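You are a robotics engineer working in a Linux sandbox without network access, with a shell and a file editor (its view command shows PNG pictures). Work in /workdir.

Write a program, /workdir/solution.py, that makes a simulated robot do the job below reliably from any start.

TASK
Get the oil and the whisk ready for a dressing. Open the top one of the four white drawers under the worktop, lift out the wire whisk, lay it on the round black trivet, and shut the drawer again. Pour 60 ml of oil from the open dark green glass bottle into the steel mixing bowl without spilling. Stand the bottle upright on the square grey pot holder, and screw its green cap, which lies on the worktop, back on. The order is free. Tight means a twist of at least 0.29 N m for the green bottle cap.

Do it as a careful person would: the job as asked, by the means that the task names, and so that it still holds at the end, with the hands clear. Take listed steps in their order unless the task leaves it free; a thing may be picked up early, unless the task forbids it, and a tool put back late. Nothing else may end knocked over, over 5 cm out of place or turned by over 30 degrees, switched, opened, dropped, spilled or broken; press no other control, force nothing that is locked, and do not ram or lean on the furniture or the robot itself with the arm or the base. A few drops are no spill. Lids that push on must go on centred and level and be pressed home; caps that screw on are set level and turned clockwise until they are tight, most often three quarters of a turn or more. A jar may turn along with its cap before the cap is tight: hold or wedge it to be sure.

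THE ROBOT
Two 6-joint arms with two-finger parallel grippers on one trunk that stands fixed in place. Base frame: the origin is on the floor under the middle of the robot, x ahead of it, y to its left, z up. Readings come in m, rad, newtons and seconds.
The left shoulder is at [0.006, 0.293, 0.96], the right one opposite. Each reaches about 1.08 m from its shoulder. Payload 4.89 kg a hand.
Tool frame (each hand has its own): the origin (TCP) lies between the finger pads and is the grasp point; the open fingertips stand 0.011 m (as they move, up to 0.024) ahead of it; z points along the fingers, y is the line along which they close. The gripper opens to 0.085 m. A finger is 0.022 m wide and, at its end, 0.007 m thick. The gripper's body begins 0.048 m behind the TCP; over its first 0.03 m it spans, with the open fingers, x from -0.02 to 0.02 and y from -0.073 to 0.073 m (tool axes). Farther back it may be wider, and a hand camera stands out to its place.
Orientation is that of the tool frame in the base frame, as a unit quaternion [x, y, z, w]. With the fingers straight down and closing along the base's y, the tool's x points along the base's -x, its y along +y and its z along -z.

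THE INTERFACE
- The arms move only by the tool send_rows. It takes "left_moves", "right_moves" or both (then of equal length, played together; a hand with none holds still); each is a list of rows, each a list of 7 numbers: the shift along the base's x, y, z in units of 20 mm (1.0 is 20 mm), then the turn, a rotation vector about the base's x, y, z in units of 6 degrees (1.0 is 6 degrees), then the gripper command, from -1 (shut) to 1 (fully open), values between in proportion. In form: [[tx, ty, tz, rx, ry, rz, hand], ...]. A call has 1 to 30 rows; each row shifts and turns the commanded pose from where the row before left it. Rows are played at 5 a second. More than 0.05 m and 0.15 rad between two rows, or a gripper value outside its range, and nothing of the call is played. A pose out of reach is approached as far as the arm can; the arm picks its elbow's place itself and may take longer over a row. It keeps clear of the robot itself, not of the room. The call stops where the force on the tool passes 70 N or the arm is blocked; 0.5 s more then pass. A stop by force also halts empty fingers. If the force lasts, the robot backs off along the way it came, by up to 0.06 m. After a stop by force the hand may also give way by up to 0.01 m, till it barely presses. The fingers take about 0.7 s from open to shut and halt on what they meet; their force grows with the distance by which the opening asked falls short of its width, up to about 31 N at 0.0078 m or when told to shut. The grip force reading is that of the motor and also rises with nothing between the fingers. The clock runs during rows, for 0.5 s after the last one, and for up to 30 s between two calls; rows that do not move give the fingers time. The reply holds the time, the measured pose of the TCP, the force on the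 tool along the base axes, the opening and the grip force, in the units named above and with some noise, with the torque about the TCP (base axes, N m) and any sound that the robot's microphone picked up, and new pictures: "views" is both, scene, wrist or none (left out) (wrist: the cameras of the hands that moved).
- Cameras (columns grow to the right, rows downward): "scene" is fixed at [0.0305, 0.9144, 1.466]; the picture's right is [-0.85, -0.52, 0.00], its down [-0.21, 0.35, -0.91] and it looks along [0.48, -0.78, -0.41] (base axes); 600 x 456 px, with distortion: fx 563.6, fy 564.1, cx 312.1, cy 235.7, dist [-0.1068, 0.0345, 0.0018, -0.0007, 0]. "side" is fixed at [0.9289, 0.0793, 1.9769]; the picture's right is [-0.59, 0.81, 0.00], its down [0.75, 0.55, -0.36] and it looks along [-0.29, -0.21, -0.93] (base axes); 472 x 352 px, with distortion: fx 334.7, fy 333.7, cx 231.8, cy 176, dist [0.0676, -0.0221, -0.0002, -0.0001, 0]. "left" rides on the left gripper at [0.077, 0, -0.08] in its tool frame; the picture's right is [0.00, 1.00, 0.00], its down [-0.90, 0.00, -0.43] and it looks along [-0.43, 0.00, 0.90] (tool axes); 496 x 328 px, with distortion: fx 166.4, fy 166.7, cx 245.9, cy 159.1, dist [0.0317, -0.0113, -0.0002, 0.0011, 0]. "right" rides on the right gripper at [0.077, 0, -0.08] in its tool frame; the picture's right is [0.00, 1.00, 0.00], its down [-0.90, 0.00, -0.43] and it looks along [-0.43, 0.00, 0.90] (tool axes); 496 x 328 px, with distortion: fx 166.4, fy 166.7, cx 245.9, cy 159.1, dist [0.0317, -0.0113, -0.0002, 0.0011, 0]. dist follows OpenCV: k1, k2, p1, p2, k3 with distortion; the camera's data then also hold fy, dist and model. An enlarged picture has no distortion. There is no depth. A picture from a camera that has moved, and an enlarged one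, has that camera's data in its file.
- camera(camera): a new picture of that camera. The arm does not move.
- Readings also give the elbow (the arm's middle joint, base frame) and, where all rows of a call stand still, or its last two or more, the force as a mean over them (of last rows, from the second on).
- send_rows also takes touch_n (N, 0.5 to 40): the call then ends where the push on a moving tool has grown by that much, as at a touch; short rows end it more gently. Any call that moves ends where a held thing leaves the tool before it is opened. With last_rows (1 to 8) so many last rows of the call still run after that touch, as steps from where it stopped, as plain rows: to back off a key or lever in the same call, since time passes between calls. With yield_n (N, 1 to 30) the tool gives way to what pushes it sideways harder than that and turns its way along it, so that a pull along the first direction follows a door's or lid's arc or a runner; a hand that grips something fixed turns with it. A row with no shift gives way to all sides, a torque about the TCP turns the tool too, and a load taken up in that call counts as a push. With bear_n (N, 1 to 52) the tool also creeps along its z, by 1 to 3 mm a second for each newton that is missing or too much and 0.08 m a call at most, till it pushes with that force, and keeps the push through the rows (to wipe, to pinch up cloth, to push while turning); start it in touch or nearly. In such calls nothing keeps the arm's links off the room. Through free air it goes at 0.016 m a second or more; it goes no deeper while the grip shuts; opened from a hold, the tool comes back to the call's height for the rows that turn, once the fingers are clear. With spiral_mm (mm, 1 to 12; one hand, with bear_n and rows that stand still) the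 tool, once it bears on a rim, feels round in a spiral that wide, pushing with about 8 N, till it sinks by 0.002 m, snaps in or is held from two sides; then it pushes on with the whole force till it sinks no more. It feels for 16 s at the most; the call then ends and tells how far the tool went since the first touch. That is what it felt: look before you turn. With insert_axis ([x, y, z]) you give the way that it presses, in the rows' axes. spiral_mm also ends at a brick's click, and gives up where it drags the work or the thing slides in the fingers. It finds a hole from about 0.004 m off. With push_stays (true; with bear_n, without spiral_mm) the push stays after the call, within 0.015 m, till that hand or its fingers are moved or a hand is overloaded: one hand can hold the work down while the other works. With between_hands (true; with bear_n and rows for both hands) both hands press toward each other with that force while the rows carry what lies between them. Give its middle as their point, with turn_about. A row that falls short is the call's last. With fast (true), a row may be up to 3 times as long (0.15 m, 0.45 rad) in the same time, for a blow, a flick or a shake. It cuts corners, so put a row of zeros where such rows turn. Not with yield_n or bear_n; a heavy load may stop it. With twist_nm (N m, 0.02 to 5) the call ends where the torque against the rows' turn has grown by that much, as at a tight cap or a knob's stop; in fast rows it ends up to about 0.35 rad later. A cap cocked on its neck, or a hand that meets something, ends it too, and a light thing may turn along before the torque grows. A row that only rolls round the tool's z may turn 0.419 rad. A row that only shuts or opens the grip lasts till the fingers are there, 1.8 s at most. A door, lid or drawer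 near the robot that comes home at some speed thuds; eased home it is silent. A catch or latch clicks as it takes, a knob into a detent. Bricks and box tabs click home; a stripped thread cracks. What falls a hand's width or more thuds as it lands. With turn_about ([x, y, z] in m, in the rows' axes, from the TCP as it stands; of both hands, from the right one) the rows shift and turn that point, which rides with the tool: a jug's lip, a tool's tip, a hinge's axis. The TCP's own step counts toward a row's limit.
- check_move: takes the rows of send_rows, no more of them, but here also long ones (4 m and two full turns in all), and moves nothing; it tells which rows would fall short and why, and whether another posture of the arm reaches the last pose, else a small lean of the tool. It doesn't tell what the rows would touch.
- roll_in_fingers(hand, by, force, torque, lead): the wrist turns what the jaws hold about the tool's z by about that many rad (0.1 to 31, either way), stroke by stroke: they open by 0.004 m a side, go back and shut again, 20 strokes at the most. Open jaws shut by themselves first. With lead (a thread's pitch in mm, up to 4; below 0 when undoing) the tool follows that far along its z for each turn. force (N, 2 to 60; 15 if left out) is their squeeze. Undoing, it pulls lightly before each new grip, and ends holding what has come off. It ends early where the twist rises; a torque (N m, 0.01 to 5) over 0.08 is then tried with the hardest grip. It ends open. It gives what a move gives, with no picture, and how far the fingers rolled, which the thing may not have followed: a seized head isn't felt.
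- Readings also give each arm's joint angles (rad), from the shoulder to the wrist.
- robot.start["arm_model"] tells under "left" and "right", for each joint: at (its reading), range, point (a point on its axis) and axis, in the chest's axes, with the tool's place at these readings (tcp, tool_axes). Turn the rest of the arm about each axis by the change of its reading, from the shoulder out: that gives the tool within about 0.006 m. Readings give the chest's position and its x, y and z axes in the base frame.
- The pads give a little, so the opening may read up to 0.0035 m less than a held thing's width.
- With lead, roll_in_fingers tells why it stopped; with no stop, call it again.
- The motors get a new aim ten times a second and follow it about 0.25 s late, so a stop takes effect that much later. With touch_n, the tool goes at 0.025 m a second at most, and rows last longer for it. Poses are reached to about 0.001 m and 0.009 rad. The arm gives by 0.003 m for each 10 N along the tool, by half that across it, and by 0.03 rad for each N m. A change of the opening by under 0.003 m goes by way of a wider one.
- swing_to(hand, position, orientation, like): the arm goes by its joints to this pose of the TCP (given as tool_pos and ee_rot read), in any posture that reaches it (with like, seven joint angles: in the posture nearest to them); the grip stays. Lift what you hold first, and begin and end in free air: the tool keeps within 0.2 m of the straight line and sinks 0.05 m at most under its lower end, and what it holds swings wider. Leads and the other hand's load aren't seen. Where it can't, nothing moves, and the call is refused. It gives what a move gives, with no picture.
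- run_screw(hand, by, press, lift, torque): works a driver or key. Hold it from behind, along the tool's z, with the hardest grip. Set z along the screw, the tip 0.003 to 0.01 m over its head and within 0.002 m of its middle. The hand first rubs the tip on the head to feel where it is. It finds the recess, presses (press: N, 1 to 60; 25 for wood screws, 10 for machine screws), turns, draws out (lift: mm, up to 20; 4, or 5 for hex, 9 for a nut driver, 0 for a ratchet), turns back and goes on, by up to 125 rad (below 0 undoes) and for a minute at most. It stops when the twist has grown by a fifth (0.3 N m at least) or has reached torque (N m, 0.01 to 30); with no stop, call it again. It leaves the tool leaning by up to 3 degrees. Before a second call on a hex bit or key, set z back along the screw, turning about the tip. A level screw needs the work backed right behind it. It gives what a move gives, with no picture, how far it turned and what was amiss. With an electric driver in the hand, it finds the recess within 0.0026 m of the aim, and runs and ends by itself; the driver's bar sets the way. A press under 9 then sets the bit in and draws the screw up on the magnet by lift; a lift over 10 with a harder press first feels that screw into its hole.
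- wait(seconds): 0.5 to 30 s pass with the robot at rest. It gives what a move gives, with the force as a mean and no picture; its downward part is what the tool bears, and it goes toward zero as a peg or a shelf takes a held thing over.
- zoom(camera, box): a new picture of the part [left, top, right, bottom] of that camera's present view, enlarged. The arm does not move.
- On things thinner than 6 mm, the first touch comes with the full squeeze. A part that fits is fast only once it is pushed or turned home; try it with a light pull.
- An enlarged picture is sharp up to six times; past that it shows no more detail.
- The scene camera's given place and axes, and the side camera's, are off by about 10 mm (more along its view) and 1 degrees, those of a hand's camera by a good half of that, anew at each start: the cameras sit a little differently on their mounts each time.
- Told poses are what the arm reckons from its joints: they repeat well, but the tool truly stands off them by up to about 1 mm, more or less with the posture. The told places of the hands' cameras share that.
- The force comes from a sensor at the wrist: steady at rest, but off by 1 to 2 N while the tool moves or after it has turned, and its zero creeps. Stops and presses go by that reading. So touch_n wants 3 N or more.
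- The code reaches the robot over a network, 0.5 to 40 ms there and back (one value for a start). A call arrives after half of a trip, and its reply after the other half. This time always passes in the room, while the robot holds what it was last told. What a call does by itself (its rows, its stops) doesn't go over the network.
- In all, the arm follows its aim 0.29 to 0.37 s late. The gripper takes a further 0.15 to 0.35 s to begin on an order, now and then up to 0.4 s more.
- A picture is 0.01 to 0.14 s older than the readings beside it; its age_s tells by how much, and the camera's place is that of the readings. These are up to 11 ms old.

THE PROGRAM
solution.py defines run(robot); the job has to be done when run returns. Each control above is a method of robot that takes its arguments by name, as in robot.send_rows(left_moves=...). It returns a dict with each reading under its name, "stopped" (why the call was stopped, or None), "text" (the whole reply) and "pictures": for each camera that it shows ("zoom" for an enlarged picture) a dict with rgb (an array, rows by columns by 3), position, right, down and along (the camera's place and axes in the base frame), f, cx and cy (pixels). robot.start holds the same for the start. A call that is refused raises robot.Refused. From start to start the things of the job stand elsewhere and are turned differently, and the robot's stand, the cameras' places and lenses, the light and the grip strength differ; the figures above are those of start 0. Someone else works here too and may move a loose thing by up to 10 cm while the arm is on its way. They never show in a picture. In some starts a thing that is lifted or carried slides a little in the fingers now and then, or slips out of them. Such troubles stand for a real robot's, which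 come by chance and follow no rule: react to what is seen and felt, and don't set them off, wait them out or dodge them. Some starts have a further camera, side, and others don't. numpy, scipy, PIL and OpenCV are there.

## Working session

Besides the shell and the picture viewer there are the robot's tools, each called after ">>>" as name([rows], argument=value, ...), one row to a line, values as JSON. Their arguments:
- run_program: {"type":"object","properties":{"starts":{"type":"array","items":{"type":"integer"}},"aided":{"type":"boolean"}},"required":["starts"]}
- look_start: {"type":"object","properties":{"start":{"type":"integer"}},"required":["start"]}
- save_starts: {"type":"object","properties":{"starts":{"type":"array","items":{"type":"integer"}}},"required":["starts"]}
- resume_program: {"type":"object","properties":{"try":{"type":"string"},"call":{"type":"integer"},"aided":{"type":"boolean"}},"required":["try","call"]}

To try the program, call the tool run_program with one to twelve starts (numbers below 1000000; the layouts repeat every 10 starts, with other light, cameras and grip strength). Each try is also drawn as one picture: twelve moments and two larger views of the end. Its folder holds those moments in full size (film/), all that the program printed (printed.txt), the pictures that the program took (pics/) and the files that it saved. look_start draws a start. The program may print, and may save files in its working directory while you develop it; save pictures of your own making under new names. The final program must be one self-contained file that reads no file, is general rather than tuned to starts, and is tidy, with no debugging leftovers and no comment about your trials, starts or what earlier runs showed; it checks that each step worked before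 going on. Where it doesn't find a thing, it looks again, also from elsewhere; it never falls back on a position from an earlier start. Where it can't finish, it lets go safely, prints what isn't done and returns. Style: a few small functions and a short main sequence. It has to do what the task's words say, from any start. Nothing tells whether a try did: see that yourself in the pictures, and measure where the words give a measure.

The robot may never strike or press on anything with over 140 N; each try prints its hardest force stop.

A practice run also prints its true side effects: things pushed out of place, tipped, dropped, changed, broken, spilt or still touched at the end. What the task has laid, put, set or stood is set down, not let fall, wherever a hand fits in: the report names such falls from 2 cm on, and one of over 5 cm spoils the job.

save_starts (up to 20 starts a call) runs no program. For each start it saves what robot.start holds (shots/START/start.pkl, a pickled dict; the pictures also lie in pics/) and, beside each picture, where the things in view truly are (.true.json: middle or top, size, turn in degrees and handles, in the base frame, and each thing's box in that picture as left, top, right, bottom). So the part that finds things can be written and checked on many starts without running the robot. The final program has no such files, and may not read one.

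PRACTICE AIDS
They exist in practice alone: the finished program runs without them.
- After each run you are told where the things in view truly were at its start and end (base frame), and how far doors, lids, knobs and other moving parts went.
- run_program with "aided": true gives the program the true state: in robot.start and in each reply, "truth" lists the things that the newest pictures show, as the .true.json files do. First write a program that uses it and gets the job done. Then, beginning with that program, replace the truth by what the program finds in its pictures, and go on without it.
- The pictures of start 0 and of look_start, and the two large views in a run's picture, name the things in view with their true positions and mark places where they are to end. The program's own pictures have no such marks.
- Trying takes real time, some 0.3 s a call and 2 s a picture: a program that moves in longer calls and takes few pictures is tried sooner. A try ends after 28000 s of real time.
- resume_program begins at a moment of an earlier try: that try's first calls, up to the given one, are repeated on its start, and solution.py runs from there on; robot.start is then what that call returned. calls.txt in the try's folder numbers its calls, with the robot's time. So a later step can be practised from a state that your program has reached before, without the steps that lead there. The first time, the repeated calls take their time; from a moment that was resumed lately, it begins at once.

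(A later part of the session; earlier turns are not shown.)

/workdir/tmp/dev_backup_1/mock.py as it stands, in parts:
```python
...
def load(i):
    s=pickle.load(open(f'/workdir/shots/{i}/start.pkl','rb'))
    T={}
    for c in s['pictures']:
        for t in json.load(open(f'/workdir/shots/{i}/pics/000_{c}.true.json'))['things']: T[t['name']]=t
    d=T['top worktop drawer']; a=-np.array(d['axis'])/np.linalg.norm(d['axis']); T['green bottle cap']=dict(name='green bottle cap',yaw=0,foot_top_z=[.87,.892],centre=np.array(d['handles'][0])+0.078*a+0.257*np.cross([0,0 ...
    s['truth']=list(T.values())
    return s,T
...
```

>>> run_program(starts=[40,41,52,43,44,45,46,47,48,49], aided=true)

```text
start 40: the program ran to its end; ended at 368 s after 308 calls; force stops 0; side effects: none; picture: runs/012_start40/film.png
truly, at the start (base frame, m): top worktop drawer middle [0.828, -0.329, 0.746], slid to 0.0 (shut 0.0, open 0.475); trivet middle [0.66, -0.381, 0.879], turned -46.0 degrees; olive oil bottle middle [0.932, 0.04, 1.016], turned 148.0 degrees; steel mixing bowl middle [1.065, -0.307, 0.922], turned -49.0 degrees; pot holder middle [0.814, -0.15, 0.876], turned -142.0 degrees
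truly, at the end (base frame, m): top worktop drawer middle [0.828, -0.329, 0.746], slid to 0.0 (shut 0.0, open 0.475); whisk middle [0.644, -0.382, 0.913], turned 179.0 degrees; trivet middle [0.66, -0.381, 0.879], turned -46.0 degrees; olive oil bottle middle [0.809, -0.139, 1.026], turned 90.0 degrees; steel mixing bowl middle [1.065, -0.307, 0.922], turned -49.0 degrees; pot holder middle [0.813, -0.151, 0.876], turned -142.0 degrees
truly, parts that move: top worktop drawer slides from 0 (shut) to 475 (open) mm: 0 at the start, 0 to 418.9 on the way, 0 at the end; second worktop drawer slides from 0 (shut) to 475 (open) mm: 0 at the start, 0 to 0 on the way, 0 at the end; third worktop drawer slides from 0 (shut) to 475 (open) mm: 0 at the start, 0 to 0 on the way, 0 at the end; oven temperature dial turns from 0 (shut) to 280 (open) degrees: 0 at the start, 0 to 0 on the way, 0 at the end; oven timer dial turns from 0 (shut) to 300 (open) degrees: 0 at the start, 0 to 0 on the way, 0 at the end
Done.

start 41: the program ran to its end; ended at 379 s after 276 calls; force stops 0; side effects: none; picture: runs/012_start41/film.png
truly, at the start (base frame, m): top worktop drawer middle [0.965, 0.192, 0.746], slid to 0.0 (shut 0.0, open 0.475); trivet middle [0.96, 0.023, 0.879], turned 140.0 degrees; olive oil bottle middle [0.68, 0.435, 1.016], turned 96.0 degrees; steel mixing bowl middle [0.901, 0.386, 0.922], turned 136.0 degrees; pot holder middle [0.777, 0.15, 0.876], turned -44.0 degrees
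truly, at the end (base frame, m): top worktop drawer middle [0.965, 0.192, 0.746], slid to 0.0 (shut 0.0, open 0.475); whisk middle [0.974, 0.019, 0.913], turned -21.0 degrees; trivet middle [0.96, 0.023, 0.879], turned 140.0 degrees; olive oil bottle middle [0.764, 0.138, 1.026], turned 100.0 degrees; steel mixing bowl middle [0.901, 0.386, 0.922], turned 136.0 degrees; pot holder middle [0.778, 0.15, 0.876], turned -44.0 degrees; green bottle cap middle [0.761, 0.138, 1.165], turned 70.0 degrees
truly, parts that move: top worktop drawer slides from 0 (shut) to 475 (open) mm: 0 at the start, 0 to 458.1 on the way, 0 at the end; second worktop drawer slides from 0 (shut) to 475 (open) mm: 0 at the start, 0 to 0 on the way, 0 at the end; oven temperature dial turns from 0 (shut) to 280 (open) degrees: 0 at the start, 0 to 0 on the way, 0 at the end; third worktop drawer slides from 0 (shut) to 475 (open) mm: 0 at the start, 0 to 0 on the way, 0 at the end; oven timer dial turns from 0 (shut) to 300 (open) degrees: 0 at the start, 0 to 0 on the way, 0 at the end
cap_bottle: the right hand missed the bottle
Done.

start 52: the program ran to its end; ended at 377 s after 261 calls; force stops 0; side effects: none; picture: runs/012_start52/film.png
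truly, at the start (base frame, m): top worktop drawer middle [0.918, -0.247, 0.746], slid to 0.0 (shut 0.0, open 0.475); trivet middle [0.799, -0.339, 0.879], turned 3.0 degrees; olive oil bottle middle [0.881, 0.206, 1.016], turned 70.0 degrees; steel mixing bowl middle [1.02, -0.05, 0.922], turned -90.0 degrees; pot holder middle [0.8, -0.13, 0.876], turned -90.0 degrees
truly, at the end (base frame, m): top worktop drawer middle [0.918, -0.247, 0.746], slid to -0.0 (shut 0.0, open 0.475); whisk middle [0.812, -0.348, 0.913], turned -41.0 degrees; trivet middle [0.799, -0.339, 0.879], turned 3.0 degrees; olive oil bottle middle [0.781, -0.151, 1.026], turned -1.0 degrees; steel mixing bowl middle [1.02, -0.05, 0.922], turned -90.0 degrees; pot holder middle [0.801, -0.132, 0.876], turned -90.0 degrees; green bottle cap middle [0.777, -0.15, 1.165], turned 90.0 degrees
truly, parts that move: top worktop drawer slides from 0 (shut) to 475 (open) mm: 0 at the start, 0 to 462.9 on the way, -0 at the end; second worktop drawer slides from 0 (shut) to 475 (open) mm: 0 at the start, 0 to 0 on the way, 0 at the end; oven temperature dial turns from 0 (shut) to 280 (open) degrees: 0 at the start, 0 to 0 on the way, 0 at the end; third worktop drawer slides from 0 (shut) to 475 (open) mm: 0 at the start, 0 to 0 on the way, 0 at the end; oven timer dial turns from 0 (shut) to 300 (open) degrees: 0 at the start, 0 to 0 on the way, 0 at the end
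Done.

start 43: the program ran to its end; ended at 359 s after 268 calls; force stops 0; side effects: none; picture: runs/012_start43/film.png
truly, at the start (base frame, m): top worktop drawer middle [0.93, 0.157, 0.746], slid to 0.0 (shut 0.0, open 0.475); trivet middle [0.927, -0.041, 0.879], turned 50.0 degrees; olive oil bottle middle [0.478, 0.333, 1.016], turned -53.0 degrees; steel mixing bowl middle [0.969, 0.401, 0.922], turned -46.0 degrees; pot holder middle [0.734, 0.12, 0.876], turned 45.0 degrees
truly, at the end (base frame, m): top worktop drawer middle [0.93, 0.157, 0.746], slid to 0.0 (shut 0.0, open 0.475); whisk middle [0.942, -0.041, 0.913], turned 0.0 degrees; trivet middle [0.927, -0.041, 0.879], turned 50.0 degrees; olive oil bottle middle [0.738, 0.102, 1.026], turned -32.0 degrees; steel mixing bowl middle [0.969, 0.401, 0.922], turned -46.0 degrees; pot holder middle [0.734, 0.121, 0.876], turned 45.0 degrees; green bottle cap middle [0.737, 0.099, 1.165], turned 78.0 degrees
truly, parts that move: top worktop drawer slides from 0 (shut) to 475 (open) mm: 0 at the start, 0 to 459.7 on the way, 0 at the end; second worktop drawer slides from 0 (shut) to 475 (open) mm: 0 at the start, 0 to 0 on the way, 0 at the end; oven temperature dial turns from 0 (shut) to 280 (open) degrees: 0 at the start, 0 to 0 on the way, 0 at the end; third worktop drawer slides from 0 (shut) to 475 (open) mm: 0 at the start, 0 to 0 on the way, 0 at the end; oven timer dial turns from 0 (shut) to 300 (open) degrees: 0 at the start, 0 to 0 on the way, 0 at the end; kitchen scale tare button slides from 0 (shut) to 2 (open) mm: -0 at the start, -0 to -0 on the way, -0 at the end; dial turns from 0 (shut) to 355 (open) degrees: 0 at the start, 0 to 0 on the way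, 0 at the end
move_whisk: the whisk slipped out of the right hand
Done.

start 44: the program ran to its end; ended at 850 s after 1040 calls; force stops 0; side effects: olive oil tipped; spilled 131 ml or g; mixing bowl was pushed out of place; something was spilt; picture: runs/012_start44/film.png
truly, at the start (base frame, m): top worktop drawer middle [0.895, 0.262, 0.746], slid to 0.0 (shut 0.0, open 0.475); trivet middle [0.874, 0.078, 0.879], turned -46.0 degrees; olive oil bottle middle [0.503, 0.556, 1.016], turned 28.0 degrees; steel mixing bowl middle [0.87, 0.52, 0.922], turned 45.0 degrees; pot holder middle [0.728, 0.261, 0.876], turned -45.0 degrees
truly, at the end (base frame, m): top worktop drawer middle [0.895, 0.262, 0.746], slid to -0.0 (shut 0.0, open 0.475); whisk middle [0.885, 0.077, 0.913], turned -21.0 degrees; trivet middle [0.874, 0.078, 0.879], turned -46.0 degrees; olive oil bottle middle [0.596, 0.404, 0.905], turned 30.0 degrees; steel mixing bowl middle [0.92, 0.558, 0.922], turned 43.0 degrees; pot holder middle [0.728, 0.261, 0.876], turned -45.0 degrees
truly, parts that move: top worktop drawer slides from 0 (shut) to 475 (open) mm: 0 at the start, 0 to 460.6 on the way, -0 at the end; second worktop drawer slides from 0 (shut) to 475 (open) mm: 0 at the start, 0 to 0 on the way, 0 at the end; oven temperature dial turns from 0 (shut) to 280 (open) degrees: 0 at the start, 0 to 0 on the way, 0 at the end; third worktop drawer slides from 0 (shut) to 475 (open) mm: 0 at the start, 0 to 0 on the way, 0 at the end; oven timer dial turns from 0 (shut) to 300 (open) degrees: 0 at the start, 0 to 0 on the way, 0 at the end; kitchen scale tare button slides from 0 (shut) to 2 (open) mm: -0 at the start, -0 to -0 on the way, -0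 at the end; dial turns from 0 (shut) to 355 (open) degrees: 0 at the start, 0 to 0 on the way, 0 at the end
pour_oil: the bowl isn't where it was
pour_oil: the bowl isn't where it was
pour_oil: the bowl isn't where it was
pour_oil: the bowl isn't where it was
pour_oil: the bowl isn't where it was
stand_bottle: the bottle isn't to be seen
stand_bottle: the bottle isn't to be seen
stand_bottle: the bottle isn't to be seen
stand_bottle: the bottle isn't to be seen
stand_bottle: the bottle isn't to be seen
cap_bottle: the bottle isn't to be seen
cap_bottle: the bottle isn't to be seen
cap_bottle: the bottle isn't to be seen
cap_bottle: the bottle isn't to be seen
cap_bottle: the bottle isn't to be seen
Not done: 60 ml of oil in the bowl, bottle on the pot holder, cap screwed tight

start 45: the program ran to its end; ended at 342 s after 257 calls; force stops 0; side effects: none; picture: runs/012_start45/film.png
truly, at the start (base frame, m): top worktop drawer middle [0.895, 0.192, 0.746], slid to 0.0 (shut 0.0, open 0.475); trivet middle [0.928, -0.02, 0.879], turned -50.0 degrees; olive oil bottle middle [0.488, 0.374, 1.016], turned 16.0 degrees; steel mixing bowl middle [0.876, 0.413, 0.922], turned -25.0 degrees; pot holder middle [0.741, 0.129, 0.876], turned 159.0 degrees; green bottle cap middle [0.594, 0.255, 0.881], turned -45.0 degrees
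truly, at the end (base frame, m): top worktop drawer middle [0.895, 0.192, 0.746], slid to 0.0 (shut 0.0, open 0.475); whisk middle [0.941, -0.013, 0.913], turned 20.0 degrees; trivet middle [0.928, -0.02, 0.879], turned -50.0 degrees; olive oil bottle middle [0.754, 0.118, 1.026], turned -3.0 degrees; steel mixing bowl middle [0.886, 0.441, 0.922], turned -18.0 degrees; pot holder middle [0.737, 0.129, 0.876], turned 158.0 degrees; green bottle cap middle [0.758, 0.116, 1.164], turned -3.0 degrees
truly, parts that move: top worktop drawer slides from 0 (shut) to 475 (open) mm: 0 at the start, 0 to 459.5 on the way, 0 at the end; second worktop drawer slides from 0 (shut) to 475 (open) mm: 0 at the start, 0 to 0 on the way, 0 at the end; oven temperature dial turns from 0 (shut) to 280 (open) degrees: 0 at the start, 0 to 0 on the way, 0 at the end; third worktop drawer slides from 0 (shut) to 475 (open) mm: 0 at the start, 0 to 0 on the way, 0 at the end; oven timer dial turns from 0 (shut) to 300 (open) degrees: 0 at the start, 0 to 0 on the way, 0 at the end
Done.

start 46: the program ran to its end; ended at 332 s after 239 calls; force stops 0; side effects: none; picture: runs/012_start46/film.png
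truly, at the start (base frame, m): top worktop drawer middle [0.93, 0.157, 0.746], slid to 0.0 (shut 0.0, open 0.475); trivet middle [0.972, -0.064, 0.879], turned -49.0 degrees; olive oil bottle middle [0.491, 0.42, 1.016], turned 1.0 degrees; steel mixing bowl middle [0.974, 0.442, 0.922], turned -126.0 degrees; pot holder middle [0.789, 0.093, 0.876], turned 125.0 degrees
truly, at the end (base frame, m): top worktop drawer middle [0.93, 0.157, 0.746], slid to 0.0 (shut 0.0, open 0.475); whisk middle [0.987, -0.057, 0.913], turned 20.0 degrees; trivet middle [0.972, -0.064, 0.879], turned -49.0 degrees; olive oil bottle middle [0.798, 0.094, 1.026], turned -4.0 degrees; steel mixing bowl middle [0.974, 0.442, 0.922], turned -126.0 degrees; pot holder middle [0.787, 0.093, 0.876], turned 125.0 degrees
truly, parts that move: top worktop drawer slides from 0 (shut) to 475 (open) mm: 0 at the start, 0 to 458.8 on the way, 0 at the end; second worktop drawer slides from 0 (shut) to 475 (open) mm: 0 at the start, 0 to 0 on the way, 0 at the end; oven temperature dial turns from 0 (shut) to 280 (open) degrees: 0 at the start, 0 to 0 on the way, 0 at the end; third worktop drawer slides from 0 (shut) to 475 (open) mm: 0 at the start, 0 to 0 on the way, 0 at the end; oven timer dial turns from 0 (shut) to 300 (open) degrees: 0 at the start, 0 to 0 on the way, 0 at the end; kitchen scale tare button slides from 0 (shut) to 2 (open) mm: -0 at the start, -0 to -0 on the way, -0 at the end
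Done.

start 47: the program ran to its end; ended at 348 s after 327 calls; force stops 0; side effects: none; picture: runs/012_start47/film.png
truly, at the start (base frame, m): top worktop drawer middle [0.965, 0.262, 0.746], slid to 0.0 (shut 0.0, open 0.475); trivet middle [0.989, 0.03, 0.879], turned -130.0 degrees; olive oil bottle middle [0.725, 0.399, 1.016], turned 171.0 degrees; steel mixing bowl middle [0.898, 0.474, 0.922], turned -45.0 degrees; pot holder middle [0.842, 0.194, 0.876], turned -23.0 degrees
truly, at the end (base frame, m): top worktop drawer middle [0.965, 0.262, 0.746], slid to -0.0 (shut 0.0, open 0.475); whisk middle [0.972, 0.025, 0.913], turned -171.0 degrees; trivet middle [0.989, 0.03, 0.879], turned -130.0 degrees; olive oil bottle middle [0.841, 0.177, 1.026], turned 180.0 degrees; steel mixing bowl middle [0.898, 0.474, 0.922], turned -45.0 degrees; pot holder middle [0.842, 0.194, 0.876], turned -23.0 degrees
truly, parts that move: top worktop drawer slides from 0 (shut) to 475 (open) mm: 0 at the start, 0 to 459.9 on the way, -0 at the end; second worktop drawer slides from 0 (shut) to 475 (open) mm: 0 at the start, 0 to 0 on the way, 0 at the end; oven temperature dial turns from 0 (shut) to 280 (open) degrees: 0 at the start, 0 to 0 on the way, 0 at the end; third worktop drawer slides from 0 (shut) to 475 (open) mm: 0 at the start, 0 to 0 on the way, 0 at the end; oven timer dial turns from 0 (shut) to 300 (open) degrees: 0 at the start, 0 to 0 on the way, 0 at the end; kitchen scale tare button slides from 0 (shut) to 2 (open) mm: -0 at the start, -0 to -0 on the way, -0 at the end
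cap_bottle: the cap slipped out of the left hand
cap_bottle: the left hand missed the cap
cap_bottle: the left hand missed the cap
cap_bottle: the left hand missed the cap
cap_bottle: no arm can screw the cap on
Not done: cap screwed tight

start 48: the program ran to its end; ended at 331 s after 275 calls; force stops 0; side effects: none; picture: runs/012_start48/film.png
truly, at the start (base frame, m): top worktop drawer middle [0.758, -0.258, 0.746], slid to 0.0 (shut 0.0, open 0.475); trivet middle [0.579, -0.231, 0.879], turned 162.0 degrees; olive oil bottle middle [0.957, 0.04, 1.016], turned 70.0 degrees; steel mixing bowl middle [0.969, -0.24, 0.922], turned 122.0 degrees; pot holder middle [0.756, -0.092, 0.876], turned -135.0 degrees
truly, at the end (base frame, m): top worktop drawer middle [0.758, -0.258, 0.746], slid to -0.0 (shut 0.0, open 0.475); whisk middle [0.578, -0.245, 0.913], turned -99.0 degrees; trivet middle [0.579, -0.231, 0.879], turned 162.0 degrees; olive oil bottle middle [0.745, -0.081, 1.026], turned -6.0 degrees; steel mixing bowl middle [0.969, -0.24, 0.922], turned 122.0 degrees; pot holder middle [0.756, -0.093, 0.876], turned -135.0 degrees; green bottle cap middle [0.745, -0.078, 1.165], turned 73.0 degrees
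truly, parts that move: top worktop drawer slides from 0 (shut) to 475 (open) mm: 0 at the start, 0 to 338 on the way, -0 at the end; second worktop drawer slides from 0 (shut) to 475 (open) mm: 0 at the start, 0 to 0 on the way, 0 at the end; oven temperature dial turns from 0 (shut) to 280 (open) degrees: 0 at the start, 0 to 0 on the way, 0 at the end; third worktop drawer slides from 0 (shut) to 475 (open) mm: 0 at the start, 0 to 0 on the way, 0 at the end; oven timer dial turns from 0 (shut) to 300 (open) degrees: 0 at the start, 0 to 0 on the way, 0 at the end; kitchen scale tare button slides from 0 (shut) to 2 (open) mm: -0 at the start, -0 to -0 on the way, -0 at the end
Done.

start 49: the program ran to its end; ended at 783 s after 1036 calls; force stops 0; side effects: olive oil tipped; spilled 93 ml or g; something was spilt; picture: runs/012_start49/film.png
truly, at the start (base frame, m): top worktop drawer middle [0.824, 0.404, 0.746], slid to 0.0 (shut 0.0, open 0.475); trivet middle [0.853, 0.168, 0.879], turned 60.0 degrees; olive oil bottle middle [0.478, 0.695, 1.016], turned -110.0 degrees; steel mixing bowl middle [0.868, 0.702, 0.922], turned -141.0 degrees; pot holder middle [0.641, 0.409, 0.876], turned -43.0 degrees
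truly, at the end (base frame, m): top worktop drawer middle [0.824, 0.404, 0.746], slid to 0.0 (shut 0.0, open 0.475); whisk middle [0.848, 0.18, 0.913], turned 109.0 degrees; trivet middle [0.853, 0.168, 0.879], turned 60.0 degrees; olive oil bottle middle [0.65, 0.642, 0.905], turned -105.0 degrees; steel mixing bowl middle [0.87, 0.704, 0.922], turned -141.0 degrees; pot holder middle [0.641, 0.409, 0.876], turned -43.0 degrees
truly, parts that move: top worktop drawer slides from 0 (shut) to 475 (open) mm: 0 at the start, 0 to 433.7 on the way, 0 at the end; second worktop drawer slides from 0 (shut) to 475 (open) mm: 0 at the start, 0 to 0 on the way, 0 at the end; oven temperature dial turns from 0 (shut) to 280 (open) degrees: 0 at the start, 0 to 0 on the way, 0 at the end; third worktop drawer slides from 0 (shut) to 475 (open) mm: 0 at the start, 0 to 0 on the way, 0 at the end; oven timer dial turns from 0 (shut) to 300 (open) degrees: 0 at the start, 0 to 0 on the way, 0 at the end; kitchen scale tare button slides from 0 (shut) to 2 (open) mm: -0 at the start, -0 to -0 on the way, -0 at the end
pour_oil: the bowl can't be both reached and watched
pour_oil: the bowl can't be both reached and watched
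pour_oil: the bowl can't be both reached and watched
pour_oil: the bowl can't be both reached and watched
pour_oil: the bowl can't be both reached and watched
stand_bottle: the bottle isn't to be seen
stand_bottle: the bottle isn't to be seen
stand_bottle: the bottle isn't to be seen
stand_bottle: the bottle isn't to be seen
stand_bottle: the bottle isn't to be seen
cap_bottle: the bottle isn't to be seen
cap_bottle: the bottle isn't to be seen
cap_bottle: the bottle isn't to be seen
cap_bottle: the bottle isn't to be seen
cap_bottle: the bottle isn't to be seen
Not done: 60 ml of oil in the bowl, bottle on the pot holder, cap screwed tight
```

```bash
cd /workdir/dev && ./lg 012_start44 | sed -n '/= pour_oil/,/= stand_bottle/p' | cut -c1-150 | awk 'NR<42' ; echo ...;  ./lg 012_start44 | sed -n '/= pour_oil/,/= stand_bottle/p' | cut -c1-170 | tail -14; echo; ./lg 012_start49 | sed -n '/= pour_oil/,/= stand_bottle/p' | cut -c1-170 | tail -26
```

```text
===== pour_oil
bowl 2 0.75 0.61 [ 0.8687  0.5173 -0.0418] 0.53
bottle 2 0.48 0.76 [0.503  0.5547 0.4644] 0.33
bottle 2 0.48 0.76 [0.503  0.5547 0.4585] 0.33
plan take the bottle 0.037 [left]
#88 131.9 send l 21 [0.4327 0.697 0.9951] [1.6 -0.1 1.5] [0.2 0.25 -0.15] 0.0852 
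bottle 2 0.52 0.85 [0.5032 0.5576 0.5925] 0.47
#91 133.6 send l 3 [0.4566 0.628 0.9947] [2.7 -0.5 1.1] [0.19 0.31 -0.24] 0.0852 
bottle 2 0.49 0.75 [0.5034 0.5574 0.6064] 0.5
#94 138.3 send l 18 [0.498 0.5649 0.9953] [0.3 0.5 -0.1] [-0.06 0.01 -0.06] 0.0852 
#95 140.3 send l 1 [0.4976 0.5648 0.9953] [0.0 0.6 0.6] [0.01 0.03 -0.12] 0.0716 
#96 142.5 send l 5 [0.4984 0.5651 1.0447] [0.3 0.2 -7.7] [0.09 0.09 -0.03] 0.07 
bowl 1 0.68 1.0 [ 0.8733  0.5228 -0.1669] 0.61
#98 148.4 send l 15 [0.7704 0.4468 1.1304] [1.1 -1.7 -8.8] [-0.02 0.18 0.03] 0.07 
#99 152.8 send r 18 [0.7594 0.2465 1.1927] [-2.5 -4.7 4.4] [-0.06 -0.13 0.29] 0.0852 
plan watch 0.0087 0.52 46 0.11
bowl 1 0.75 0.97 [0.8975 0.5311 0.1974] 0.68
TROUBLE the bowl isnt where it was
#101 157.5 send r 18 [0.4204 -0.3004 1.36] [-1.6 -3.5 4.3] [-0.14 -0.04 0.19] 0.0852 
===== pour_oil
bowl 1 0.72 0.84 [0.9004 0.5343 0.1436] 0.6
bowl 1 0.73 0.84 [0.9001 0.5341 0.1533] 0.6
#104 161.5 send l 3 [0.7839 0.4763 1.1313] [1.1 -2.8 -9.8] [0.06 0.06 0.18] 0.07 
#105 166.3 send r 17 [0.7216 0.2297 1.2792] [-1.8 -4.7 4.6] [0.0 0.02 0.45] 0.0852 
plan watch 0.0079 0.62 48 0.07
bowl 1 0.83 0.98 [0.9185 0.5531 0.1561] 0.77
TROUBLE the bowl isnt where it was
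#107 170.4 send r 17 [0.42 -0.2997 1.3604] [-1.3 -3.8 3.6] [-0.03 -0.04 0.22] 0.0852 
===== pour_oil
bowl 1 0.77 0.85 [0.9197 0.5555 0.1371] 0.62
bowl 1 0.78 0.86 [0.9218 0.557  0.1546] 0.63
#110 177.0 send l 12 [0.8696 0.6736 1.1306] [2.9 -4.7 -10.7] [0.34 -0.22 0.61] 0.07 
#111 181.0 send r 17 [0.7359 0.2355 1.2608] [-2.3 -5.2 5.0] [-0.01 -0.02 0.45] 0.0852 
plan watch 0.0084 0.62 45 0.0
bowl 1 0.76 0.52 [ 0.9161  0.5873 -0.0425] 0.41
TROUBLE the bowl isnt where it was
#113 185.1 send r 17 [0.4207 -0.2997 1.3603] [-0.8 -3.6 4.4] [-0.13 0.03 0.26] 0.0852 
===== pour_oil
bowl 1 0.54 0.39 [0.9094 0.6168 0.1201] 0.32
bowl 1 0.54 0.35 [0.9133 0.6169 0.1483] 0.32
bowl 1 0.32 0.38 [0.9121 0.6169 0.0804] 0.3
...
#132 204.7 send l 4 [0.782 0.4784 1.132] [1.0 -2.3 -8.7] [0.11 -0.06 0.19] 0.07 
#133 208.7 send r 17 [0.7194 0.2318 1.2789] [-2.0 -5.0 4.1] [0.06 -0.04 0.45] 0.0852 
plan watch 0.0079 0.62 48 0.09
bowl 1 0.55 0.5 [0.9221 0.5727 0.0976] 0.39
TROUBLE the bowl isnt where it was
#135 212.8 send r 17 [0.4202 -0.2997 1.3602] [-1.1 -3.4 4.5] [-0.18 0.04 0.24] 0.0852 
#136 216.3 send l 14 [0.4982 0.5644 1.0444] [0.0 -0.2 -8.9] [0.02 -0.01 0.04] 0.07 
#137 217.3 send l 2 [0.4982 0.5653 1.0448] [0.6 -0.3 -8.1] [0.07 0.09 -0.03] 0.07 
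#138 218.7 send l 4 [0.4984 0.5655 1.0234] [1.9 -0.2 20.3] [-0.45 0.03 -0.04] 0.0696 
#139 219.8 send l 18 [0.4986 0.5649 1.0212] [-0.4 1.0 -5.4] [-0.25 -0.04 -0.18] 0.0696 stopped in row 3 (left hand): the force on the tool changed by as much as was asked
#140 221.0 send l 1 [0.4984 0.5641 1.0217] [-0.1 -0.2 0.6] [0.08 0.03 0.04] 0.0852 
#141 222.6 send l 5 [0.4549 0.6253 1.0225] [-1.0 -0.5 1.0] [0.13 0.0 0.14] 0.0852 
#142 226.4 send l 16 [0.4204 0.3002 1.3599] [1.6 -3.2 -2.5] [0.42 -0.01 0.2] 0.0852 
===== stand_bottle

bowl 1 0.65 0.97 [0.8696 0.7112 0.034 ] 0.65
TROUBLE the bowl cant be both reached and watched
#96 141.4 send r 2 [0.42 -0.2995 1.3602] [3.3 -2.6 2.9] [-0.1 0.45 0.55] 0.0853 
===== pour_oil
bowl 1 0.64 0.98 [ 0.8691  0.7103 -0.0042] 0.64
bowl 1 0.64 0.99 [0.8687 0.71   0.0132] 0.65
TROUBLE the bowl cant be both reached and watched
#99 146.9 send r 2 [0.4199 -0.3007 1.3593] [3.3 -2.3 2.8] [-0.12 0.44 0.53] 0.0853 
===== pour_oil
bowl 1 0.63 0.95 [0.8702 0.7113 0.0181] 0.64
bowl 1 0.63 0.96 [0.8702 0.7116 0.1477] 0.65
TROUBLE the bowl cant be both reached and watched
#102 152.7 send r 2 [0.4199 -0.3005 1.3604] [3.5 -2.5 2.6] [-0.09 0.45 0.56] 0.0853 
===== pour_oil
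bowl 1 0.64 0.97 [0.8694 0.7106 0.0282] 0.65
bowl 1 0.63 0.99 [0.8691 0.7105 0.1209] 0.66
TROUBLE the bowl cant be both reached and watched
#105 158.3 send r 2 [0.4201 -0.2998 1.3593] [3.8 -2.7 2.8] [-0.08 0.48 0.61] 0.0853 
#106 159.3 send l 2 [0.4673 0.6992 1.0444] [0.5 -0.1 -7.9] [0.05 0.11 -0.01] 0.0695 
#107 160.4 send l 2 [0.4677 0.7003 1.0451] [0.1 0.2 -7.6] [0.05 0.12 -0.03] 0.0695 
#108 161.8 send l 4 [0.4677 0.6985 1.0156] [0.9 -0.4 -7.5] [0.09 0.19 0.02] 0.0695 
#109 164.7 send l 15 [0.4683 0.6999 0.9951] [-0.7 0.2 -7.8] [-0.04 -0.04 -0.03] 0.0695 stopped in row 12 (left hand): the force on the tool changed by as much as was aske
#110 165.9 send l 1 [0.4683 0.6999 0.9951] [-0.1 0.3 -0.5] [-0.04 -0.06 -0.05] 0.0853 
#111 167.6 send l 5 [0.3972 0.7246 0.9956] [-0.2 0.0 -0.3] [0.0 -0.04 0.0] 0.0853 
#112 171.8 send l 18 [0.4201 0.3007 1.3594] [2.5 2.4 -3.4] [-0.19 0.16 -0.08] 0.0853 
===== stand_bottle
```

```bash
cd /workdir/dev && for r in ../runs/011_* ../runs/012_*; do r=$(basename $r); echo -n "$r: "; ./lg $r | sed -n '/= stand_bottle/,/= cap_bottle/p' | grep -B1 -m1 "asked" | cut -d' ' -f8-11,15 | tr '\n' '|'; python3 - <<E
import pickle,glob
f=[max(c['state']['left_finger_force'],c['state']['right_finger_force']) for c in (pickle.load(open(x,'rb')) for x in sorted(glob.glob('/workdir/runs/$r/call*.pkl'))[40::12])]
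print(max(f))
E
done; ./pl 012_start{40,41,52,43,45,46,47,48} | sed 's/mm / /g'; grep -h "^zero" ../runs/012*/log.txt | cut -c1-100
```

```text
011_start30: 20.9
011_start31: 1.0254] [0.5 1.1 -7.7] 0.0696|1.0223] [0.1 -0.8 -2.9] 0.0696|39.4
011_start33: 1.0248] [0.4 0.5 -7.6] 0.0716|1.0063] [-0.3 -0.2 -3.8] 0.0716|37.7
011_start34: 26.8
011_start35: 1.0252] [-0.7 -0.4 -6.5] 0.0696|1.006] [0.4 0.6 -3.4] 0.0696|34.7
011_start36: 1.0257] [-0.5 0.5 -8.6] 0.0697|1.0103] [-0.5 -0.3 -7.7] 0.0697|41.4
011_start37: 32.8
011_start38: 1.0258] [2.1 -1.1 -2.3] 0.0696|1.0069] [0.0 -0.3 -3.4] 0.0696|31.4
011_start39: 0.1
011_start42: 1.0253] [0.7 0.3 -8.0] 0.0696|1.0069] [-0.3 0.8 -3.9] 0.0696|32.5
012_start40: 1.0258] [0.2 1.2 -7.7] 0.0696|1.0154] [0.8 1.0 -2.4] 0.0696|27.2
012_start41: 1.0252] [-0.8 -0.5 -7.3] 0.0695|1.0055] [0.4 -0.2 -5.5] 0.0695|42.2
012_start43: 1.0252] [0.4 -0.3 -7.1] 0.0696|1.0124] [0.4 -0.8 -4.3] 0.0696|25.8
012_start44: 27.0
012_start45: 1.0369] [10.4 -3.8 36.5] 0.07|1.0364] [-0.9 -1.5 -1.4] 0.07|39.1
012_start46: 1.0253] [-0.9 -0.1 -7.3] 0.0697|1.0064] [1.3 -0.9 -3.2] 0.0697|35.0
012_start47: 1.0253] [0.2 0.6 -7.0] 0.0696|1.0173] [1.0 -0.4 -2.8] 0.0696|36.9
012_start48: 1.0258] [-0.4 0.2 -7.0] 0.0704|1.0052] [0.2 -0.6 -3.8] 0.0701|27.2
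012_start49: 25.6
012_start52: 1.0253] [-0.2 -0.1 -5.3] 0.0696|1.0098] [-0.7 -1.3 -2.6] 0.0696|24.1
012_start40 zero 94000.0 |0s 1.6 11 @90.0 |1s 2.7 19 @89.4 |2s 2.7 19 @89.1 |3s 3.2 23 @89.5 |4s 3.4 25 @89.5 |4s 3.6 26 @89.8 |5s 4.3 32 @90.0 |6s 4.2 31 @89.9 |7s 5.0 38 @90.3 |8s 5.7 44 @90.0 |9s 6.6 53 @89.9 |13s 6.5 52 |13s 6.5 52 |13s 6.5 52 |14s 6.5 52 @80.4 |15s 6.6 53 @80.8 |16s 6.7 54 @81.1 |17s 6.5 52 @81.4 |18s 6.6 53 @81.8 |18s 6.6 53 @82.2 |19s 6.8 54 @82.5 |20s 6.6 53 @82.8 |21s 6.6 53 @83.2 |22s 6.5 52 @83.6 |23s 6.5 52 @84.0 |24s 6.6 53 @84.4 |24s 6.5 52 @84.7 |25s 6.5 52 @85.1 |26s 6.7 54 @85.5 |27s 6.6 53 @85.7 |28s 6.6 53 @86.1 |29s 6.5 52 @86.5 |30s 6.6 53 @86.9 |31s 6.6 53 @87.3 |32s 6.6 53 @87.7 |32s 6.5 52 @88.1 |33s 6.6 53 @88.5 |34s 6.5 52 @88.8 |35s 6.6 53 @89.2 |36s 6.6 53 @89.5 |37s 9.0 76 @89.9 |41s 6.7 54 |41s 6.7 54 |41s 6.7 54
012_start41 zero 156000.0 |0s 1.6 11 @89.6 |1s 2.4 17 @89.0 |2s 3.7 27 @88.8 |2s 3.8 28 @88.3 |3s 4.1 30 @88.6 |4s 4.0 30 @88.8 |5s 4.1 30 @89.2 |6s 4.5 34 @89.5 |7s 5.3 41 @89.6 |8s 5.6 43 @89.3 |8s 5.9 46 @89.5 |10s 6.4 51 @89.6 |10s 6.5 52 @89.7 |11s 6.9 55 @90.0 |12s 7.5 61 @90.0 |17s 7.7 63 |17s 7.7 63 |17s 7.7 63
012_start52 zero 164000.0 |0s 1.6 11 @89.6 |1s 3.7 27 @89.0 |2s 3.9 29 @88.4 |3s 4.0 30 @88.7 |4s 4.3 32 @89.0 |4s 4.6 35 @89.2 |5s 5.0 38 @89.3 |6s 5.7 44 @89.4 |7s 6.2 49 @89.4 |8s 6.2 49 @89.4 |9s 6.6 53 @89.8 |10s 7.0 56 @89.8 |14s 7.4 60 |14s 7.4 60 |14s 7.4 60
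012_start43 zero 156000.0 |0s 1.6 11 @90.0 |1s 2.7 19 @89.4 |2s 4.0 30 @89.0 |2s 4.1 30 @88.4 |3s 4.3 32 @88.7 |4s 4.3 32 @89.0 |5s 4.5 34 @89.3 |6s 4.8 36 @89.6 |7s 5.2 40 @89.7 |8s 5.6 43 @89.8 |8s 5.9 46 @89.9 |9s 6.1 48 @90.0 |10s 6.7 54 @90.2 |11s 6.9 55 @90.1 |12s 7.5 61 @90.3 |16s 7.4 60 |16s 7.4 60 |16s 7.4 60
012_start45 zero 146000.0 |0s 1.7 12 @91.6 |1s 3.1 22 @91.0 |2s 4.1 30 @90.5 |3s 4.5 34 @90.2 |4s 4.7 36 @90.3 |5s 4.7 36 @90.6 |6s 4.8 36 @91.0 |6s 5.0 38 @91.3 |7s 5.6 43 @91.5 |8s 5.9 46 @91.5 |9s 6.2 49 @91.6 |10s 6.7 54 @91.8 |11s 7.0 56 @91.8 |12s 7.2 58 @91.9 |16s 7.6 62 |16s 7.6 62 |16s 7.6 62
012_start46 zero 109000.0 |0s 1.6 11 @89.6 |1s 2.5 18 @89.0 |2s 2.8 20 @88.9 |3s 3.3 24 @89.1 |4s 3.3 24 @89.2 |5s 3.6 26 @89.6 |6s 4.6 35 @89.8 |7s 5.1 39 @89.4 |8s 5.6 43 @89.5 |9s 5.6 43 @89.5 |10s 5.7 44 @89.9 |10s 6.0 47 @90.2 |11s 6.8 54 @90.4 |16s 7.0 56 |16s 7.1 57 |16s 7.0 56
012_start47 zero 154000.0 |0s 1.6 11 @90.8 |1s 1.6 11 @90.2 |2s 3.1 22 @90.6 |3s 3.7 27 @90.1 |4s 4.1 30 @90.1 |5s 4.5 34 @90.2 |6s 5.0 38 @90.3 |6s 5.1 39 @90.3 |7s 5.1 39 @90.6 |8s 5.6 43 @91.0 |9s 5.9 46 @91.0 |10s 6.1 48 @91.2 |11s 6.8 54 @91.4 |16s 6.9 55 |16s 7.0 56 |16s 7.0 56
012_start48 zero 93000.0 |0s 1.6 11 @90.4 |1s 3.2 23 @89.8 |2s 3.3 24 @89.2 |3s 3.8 28 @89.5 |4s 3.9 29 @89.5 |4s 4.0 30 @89.9 |5s 5.1 39 @90.2 |6s 5.4 42 @89.7 |7s 5.6 43 @89.8 |8s 5.8 45 @90.1 |9s 6.3 50 @90.3 |10s 6.4 51 @90.2 |10s 6.7 54 @90.6 |11s 7.0 56 @90.7 |12s 7.3 59 @90.8 |17s 7.4 60 |17s 7.4 60 |17s 7.4 60
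zero 94 0.58486754 0.007599999999999829 -0.006649999999999989 0.0
zero 156 0.7353566 0.0 -0.0011499999999999844 0.0
zero 156 0.80417806 0.00014999999999998348 0.0015000000000000013 0.0
zero 146 0.70176166 0.0020000000000000018 -0.0005000000000000004 0.0
zero 109 0.6636638 0.0011499999999999844 -0.00014999999999998348 0.0
zero 154 0.78575367 -0.0003500000000000725 0.0016499999999999848 0.0
zero 93 0.79167616 0.007600000000000051 -0.0011500000000000121 0.0
zero 164 0.6902658 -0.0004999999999999449 -0.001350000000000011 0.0
```

```bash
cd /workdir/dev && for r in 40 41 52 43 45 46 48; do echo -n "$r: "; grep "^plan screw\|^capfit\|^sunk\|^stroke\|^expected" ../runs/012_start$r/log.txt | sed 's/np.float64//g; s/\(\.[0-9]\{4\}\)[0-9]*/\1/g; s/plan screw the cap on//' | tr '\n' '|'; echo; done; ./lg 012_start41 | sed -n '/= cap_bottle/,$p' | head -26 | cut -c1-170;  echo; ./lg 012_start47 | sed -n '/= cap_bottle/,$p' | head -34 | cut -c1-230
```

```text
40:  0.0163 ['right', (1.3962), (2.0943)]|expected [ 0.807  -0.1383  1.2076] [ 0.8077 -0.1393  1.1725]|capfit 0.7595 [ 0.8074 -0.1394  1.2079] mouth 0.6454 [ 0.8104 -0.136   1.1725]|sunk -0.0006|sunk 0.0151 [-0.0005 -0.0014]|stroke 2.0911 2.0911 0|stroke 2.0961 4.1873 0|stroke 2.0790 6.2663 0|stroke 0.0521 6.3184 1|stroke 0.0232 6.3417 2|
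41:  0.0484 ['left', (0.5235), (2.0943)]| 0.0484 ['left', (0.5235), (2.0943)]|expected [0.7647 0.1369 1.2074] [0.7644 0.1389 1.1725]|capfit 0.6705 [0.7641 0.1365 1.2075] mouth 0.7377 [0.7609 0.1387 1.1725]|sunk 0.0157|stroke 2.0958 2.0958 0|stroke 2.0968 4.1927 0|stroke 0.4486 4.6414 1|stroke 0.0584 4.6998 2|
52:  0.0484 ['right', (1.3962), (2.0943)]|expected [ 0.7834 -0.149   1.2072] [ 0.7839 -0.1484  1.1725]|capfit 0.6715 [ 0.7828 -0.1508  1.2089] mouth 0.7226 [ 0.7803 -0.1489  1.1725]|sunk -0.0010|sunk 0.0143 [-0.001  -0.0004]|stroke 2.0958 2.0958 0|stroke 2.0919 4.1878 0|stroke 2.0730 6.2609 0|stroke 0.0669 6.3278 1|stroke 0.0200 6.3479 2|
43:  0.0495 ['left', (0.6981), (2.0943)]|expected [0.7385 0.0998 1.2076] [0.7374 0.1019 1.1725]|capfit 0.6815 [0.7381 0.0986 1.2076] mouth 0.8329 [0.7377 0.0979 1.1725]|sunk 0.0168|stroke 2.0887 2.0887 0|stroke 2.0942 4.1830 0|stroke 2.0715 6.2545 0|stroke 0.0439 6.2985 1|stroke 0.0321 6.3306 2|
45:  0.0495 ['left', (0.6981), (2.0943)]|expected [0.7489 0.1237 1.2075] [0.7496 0.1193 1.1725]|capfit 0.6930 [0.7472 0.1224 1.2099] mouth 0.7261 [0.7559 0.117  1.1725]|sunk 0.0148|stroke 2.0941 2.0941 0|stroke 2.0908 4.1849 0|stroke 0.4738 4.6587 1|stroke 0.0481 4.7069 2|
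46:  0.0471 ['left', (0.6981), (2.0943)]|expected [0.7966 0.0976 1.2076] [0.7953 0.0948 1.1725]|capfit 0.7311 [0.7968 0.0983 1.2081] mouth 0.6461 [0.8003 0.0939 1.1725]|sunk 0.0149|stroke 2.0904 2.0904 0|stroke 2.0937 4.1842 0|stroke 0.4370 4.6213 1|stroke 0.1043 4.7256 2|
48:  0.0302 ['left', (0.1745), (1.5707)]|expected [ 0.7457 -0.0784  1.2071] [ 0.7432 -0.0814  1.1725]|capfit 0.7257 [ 0.7433 -0.078   1.2079] mouth 0.6768 [ 0.7442 -0.0779  1.1725]|sunk -0.0008|sunk 0.0147 [-0.0021  0.0015]|stroke 1.5683 1.5683 0|stroke 1.5675 3.1359 0|stroke 1.5317 4.6676 1|stroke 0.0349 4.7026 2|
===== cap_bottle
bottle 2 0.7 0.78 [0.7645 0.137  1.748 ] 0.55
cap 2 0.63 0.97 [ 0.6648  0.2541 -0.1097] 0.57
plan screw the cap on 0.0484 [left np.float64(0.5235987755982988) np.float64(2.0943951023931953)]
#199 218.8 send l 17 [0.6683 0.2578 0.9576] [0.5 0.3 2.4] [0.07 -0.02 0.06] 0.0851 
cap 2 0.38 0.86 [ 0.6651  0.255  -0.1203] 0.37
#202 222.2 send l 13 [0.6685 0.2603 0.8976] [0.3 -0.1 0.0] [0.0 0.04 -0.01] 0.0552 
#203 223.6 send l 1 [0.6685 0.2603 0.8976] [0.0 0.0 0.3] [-0.01 0.0 0.01] 0.0328 
#204 225.2 send l 5 [0.6681 0.2603 0.9477] [0.0 -0.1 -0.9] [-0.02 0.01 0.0] 0.0328 
#205 232.0 send l 30 [0.788 0.1918 1.2785] [-1.4 -2.3 -4.0] [0.33 -0.42 0.11] 0.0328 
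#206 234.8 send l 11 [0.7598 0.1338 1.2362] [-1.6 -3.2 -5.4] [0.52 -0.44 0.07] 0.0328 
#207 238.8 send r 17 [0.6085 0.1087 1.0058] [2.8 3.4 -1.8] [-0.15 -0.16 -0.39] 0.0851 
bottle 1 0.54 0.79 [0.7622 0.1388 0.29  ] 0.55
#209 240.4 send r 3 [0.6821 0.1151 1.0055] [2.2 4.1 -1.4] [-0.2 -0.11 -0.46] 0.0851 
bottle 1 0.58 0.65 [0.7608 0.14   0.3995] 0.6
#211 246.0 send r 23 [0.7527 0.1361 1.0054] [-0.5 -0.2 0.3] [0.01 0.01 0.0] 0.0851 
#212 247.8 send r 1 [0.7525 0.1356 1.0058] [-0.5 -0.7 0.4] [0.06 0.05 -0.02] 0.0733 
TROUBLE the right hand missed the bottle
#213 249.0 send r 1 [0.752 0.1367 1.0058] [0.1 -0.2 0.3] [0.01 0.04 0.03] 0.0851 
#214 250.6 send r 5 [0.6831 0.1065 1.0048] [0.0 0.0 0.6] [0.01 0.07 0.01] 0.0851 
#215 254.7 send r 16 [0.4199 -0.2995 1.3601] [0.0 1.4 -0.3] [-0.05 0.04 -0.08] 0.0851 
#216 261.8 send l 30 [0.6675 0.3217 1.055] [-0.3 0.1 -0.5] [-0.04 -0.04 0.01] 0.0328 
#217 264.2 send l 9 [0.6676 0.26 0.948] [0.0 0.5 0.0] [-0.07 0.01 0.01] 0.0328 
#218 265.2 send l 2 [0.668 0.2601 0.9477] [-0.2 0.2 0.1] [-0.03 -0.03 0.02] 0.0328 
#219 266.6 send l 4 [0.6689 0.2592 0.9174] [0.2 0.0 -0.3] [-0.02 0.02 -0.02] 0.0328 
#220 269.4 send l 15 [0.6692 0.2591 0.8979] [-0.5 -0.4 1.0] [0.06 0.0 0.03] 0.0328 stopped in row 11 (left hand): the force on the tool changed by as much as was asked; t

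===== cap_bottle
bottle 2 0.67 0.75 [0.8412 0.177  1.4555] 0.59
cap 2 0.72 0.95 [ 0.6639  0.3258 -0.0038] 0.58
plan screw the cap on 0.0307 [left np.float64(0.3490658503988659) np.float64(1.5707963267948966)]
#197 222.2 send l 14 [0.6636 0.3342 0.9576] [1.0 -2.4 -5.7] [-0.1 0.02 -0.06] 0.0852 
cap 2 0.55 0.74 [ 0.6636  0.3251 -0.0874] 0.45
#200 225.9 send l 14 [0.6632 0.3333 0.8974] [-0.6 0.2 0.2] [-0.02 -0.07 0.05] 0.0553 
#201 227.4 send l 1 [0.6632 0.3334 0.8975] [-0.2 0.5 0.4] [-0.06 -0.03 0.05] 0.0331 
#202 229.1 send l 5 [0.6627 0.3333 0.9474] [-0.5 0.5 0.0] [-0.07 -0.06 0.01] 0.0331 
#203 231.9 send l 30 [0.8051 0.3477 1.0889] [-0.2 1.1 -0.2] [-0.15 -0.04 -0.05] 0.0 stopped in row 11 (left hand): the held thing left the tool; the commanded pose is now the measured one heard: thud stopped in row 11 (l
TROUBLE the cap slipped out of the left hand
#204 235.1 send l 12 [0.4196 0.3007 1.36] [-1.4 1.0 4.5] [-0.14 0.17 -0.1] 0.0 
#205 237.0 send l 1 [0.4196 0.3008 1.3599] [-1.9 1.0 4.5] [-0.15 0.12 -0.12] 0.0848 
#206 238.1 send r 2 [0.42 -0.2998 1.3601] [-2.9 1.0 2.0] [-0.26 -0.09 -0.28] 0.0852 
===== cap_bottle
bottle 2 0.68 0.74 [ 0.8409  0.1767 -0.1093] 0.57
cap 2 0.0 0.03 [ 0.7301  0.379  -0.0157] 0.0
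cap 2 0.45 0.38 [ 0.9976  0.2227 -0.1075] 0.25
#215 241.3 send l 6 [0.5773 0.3342 1.2368] [-0.9 1.0 4.7] [-0.15 0.27 -0.09] 0.0848 
cap 2 0.0 0.04 [ 0.7284  0.3874 -0.0047] 0.0
cap 2 0.41 0.42 [ 0.9972  0.2227 -0.113 ] 0.22
#222 244.0 send l 6 [0.4194 0.3004 1.3601] [-1.6 1.3 3.8] [-0.18 0.14 -0.13] 0.0848 
#223 247.9 send r 15 [0.6804 0.1323 1.202] [-3.2 -0.2 1.5] [-0.05 -0.2 -0.14] 0.0852 
cap 2 0.01 0.01 [0.7158 0.3826 0.0564] 0.0
cap 1 0.46 0.41 [0.9949 0.2141 0.0491] 0.31
#229 252.3 send r 15 [0.4203 -0.3002 1.3601] [-2.2 0.9 2.1] [-0.25 -0.02 -0.22] 0.0852 
#230 254.2 send l 5 [0.4634 0.4029 1.2277] [-1.0 1.7 2.8] [-0.34 -0.03 -0.1] 0.0848 
cap 2 0.0 0.05 [0.7414 0.2984 0.0352] 0.0
cap 2 0.36 0.32 [ 0.9977  0.2233 -0.0563] 0.22
#237 256.7 send l 5 [0.4197 0.3009 1.3593] [-1.3 1.3 4.5] [-0.18 0.18 -0.14] 0.0848 
#238 261.3 send r 19 [0.558 0.3569 1.2026] [-0.6 0.0 -0.7] [0.1 -0.03 0.0] 0.0852 
cap 2 0.01 0.19 [0.7819 0.3698 0.1563] 0.01
#243 266.3 send r 19 [0.4198 -0.2992 1.3594] [-2.7 1.6 2.6] [-0.37 -0.04 -0.29] 0.0852 
#244 268.8 send l 9 [0.7401 0.237 1.2269] [-3.3 0.1 6.1] [0.12 0.12 0.0] 0.0848 
```

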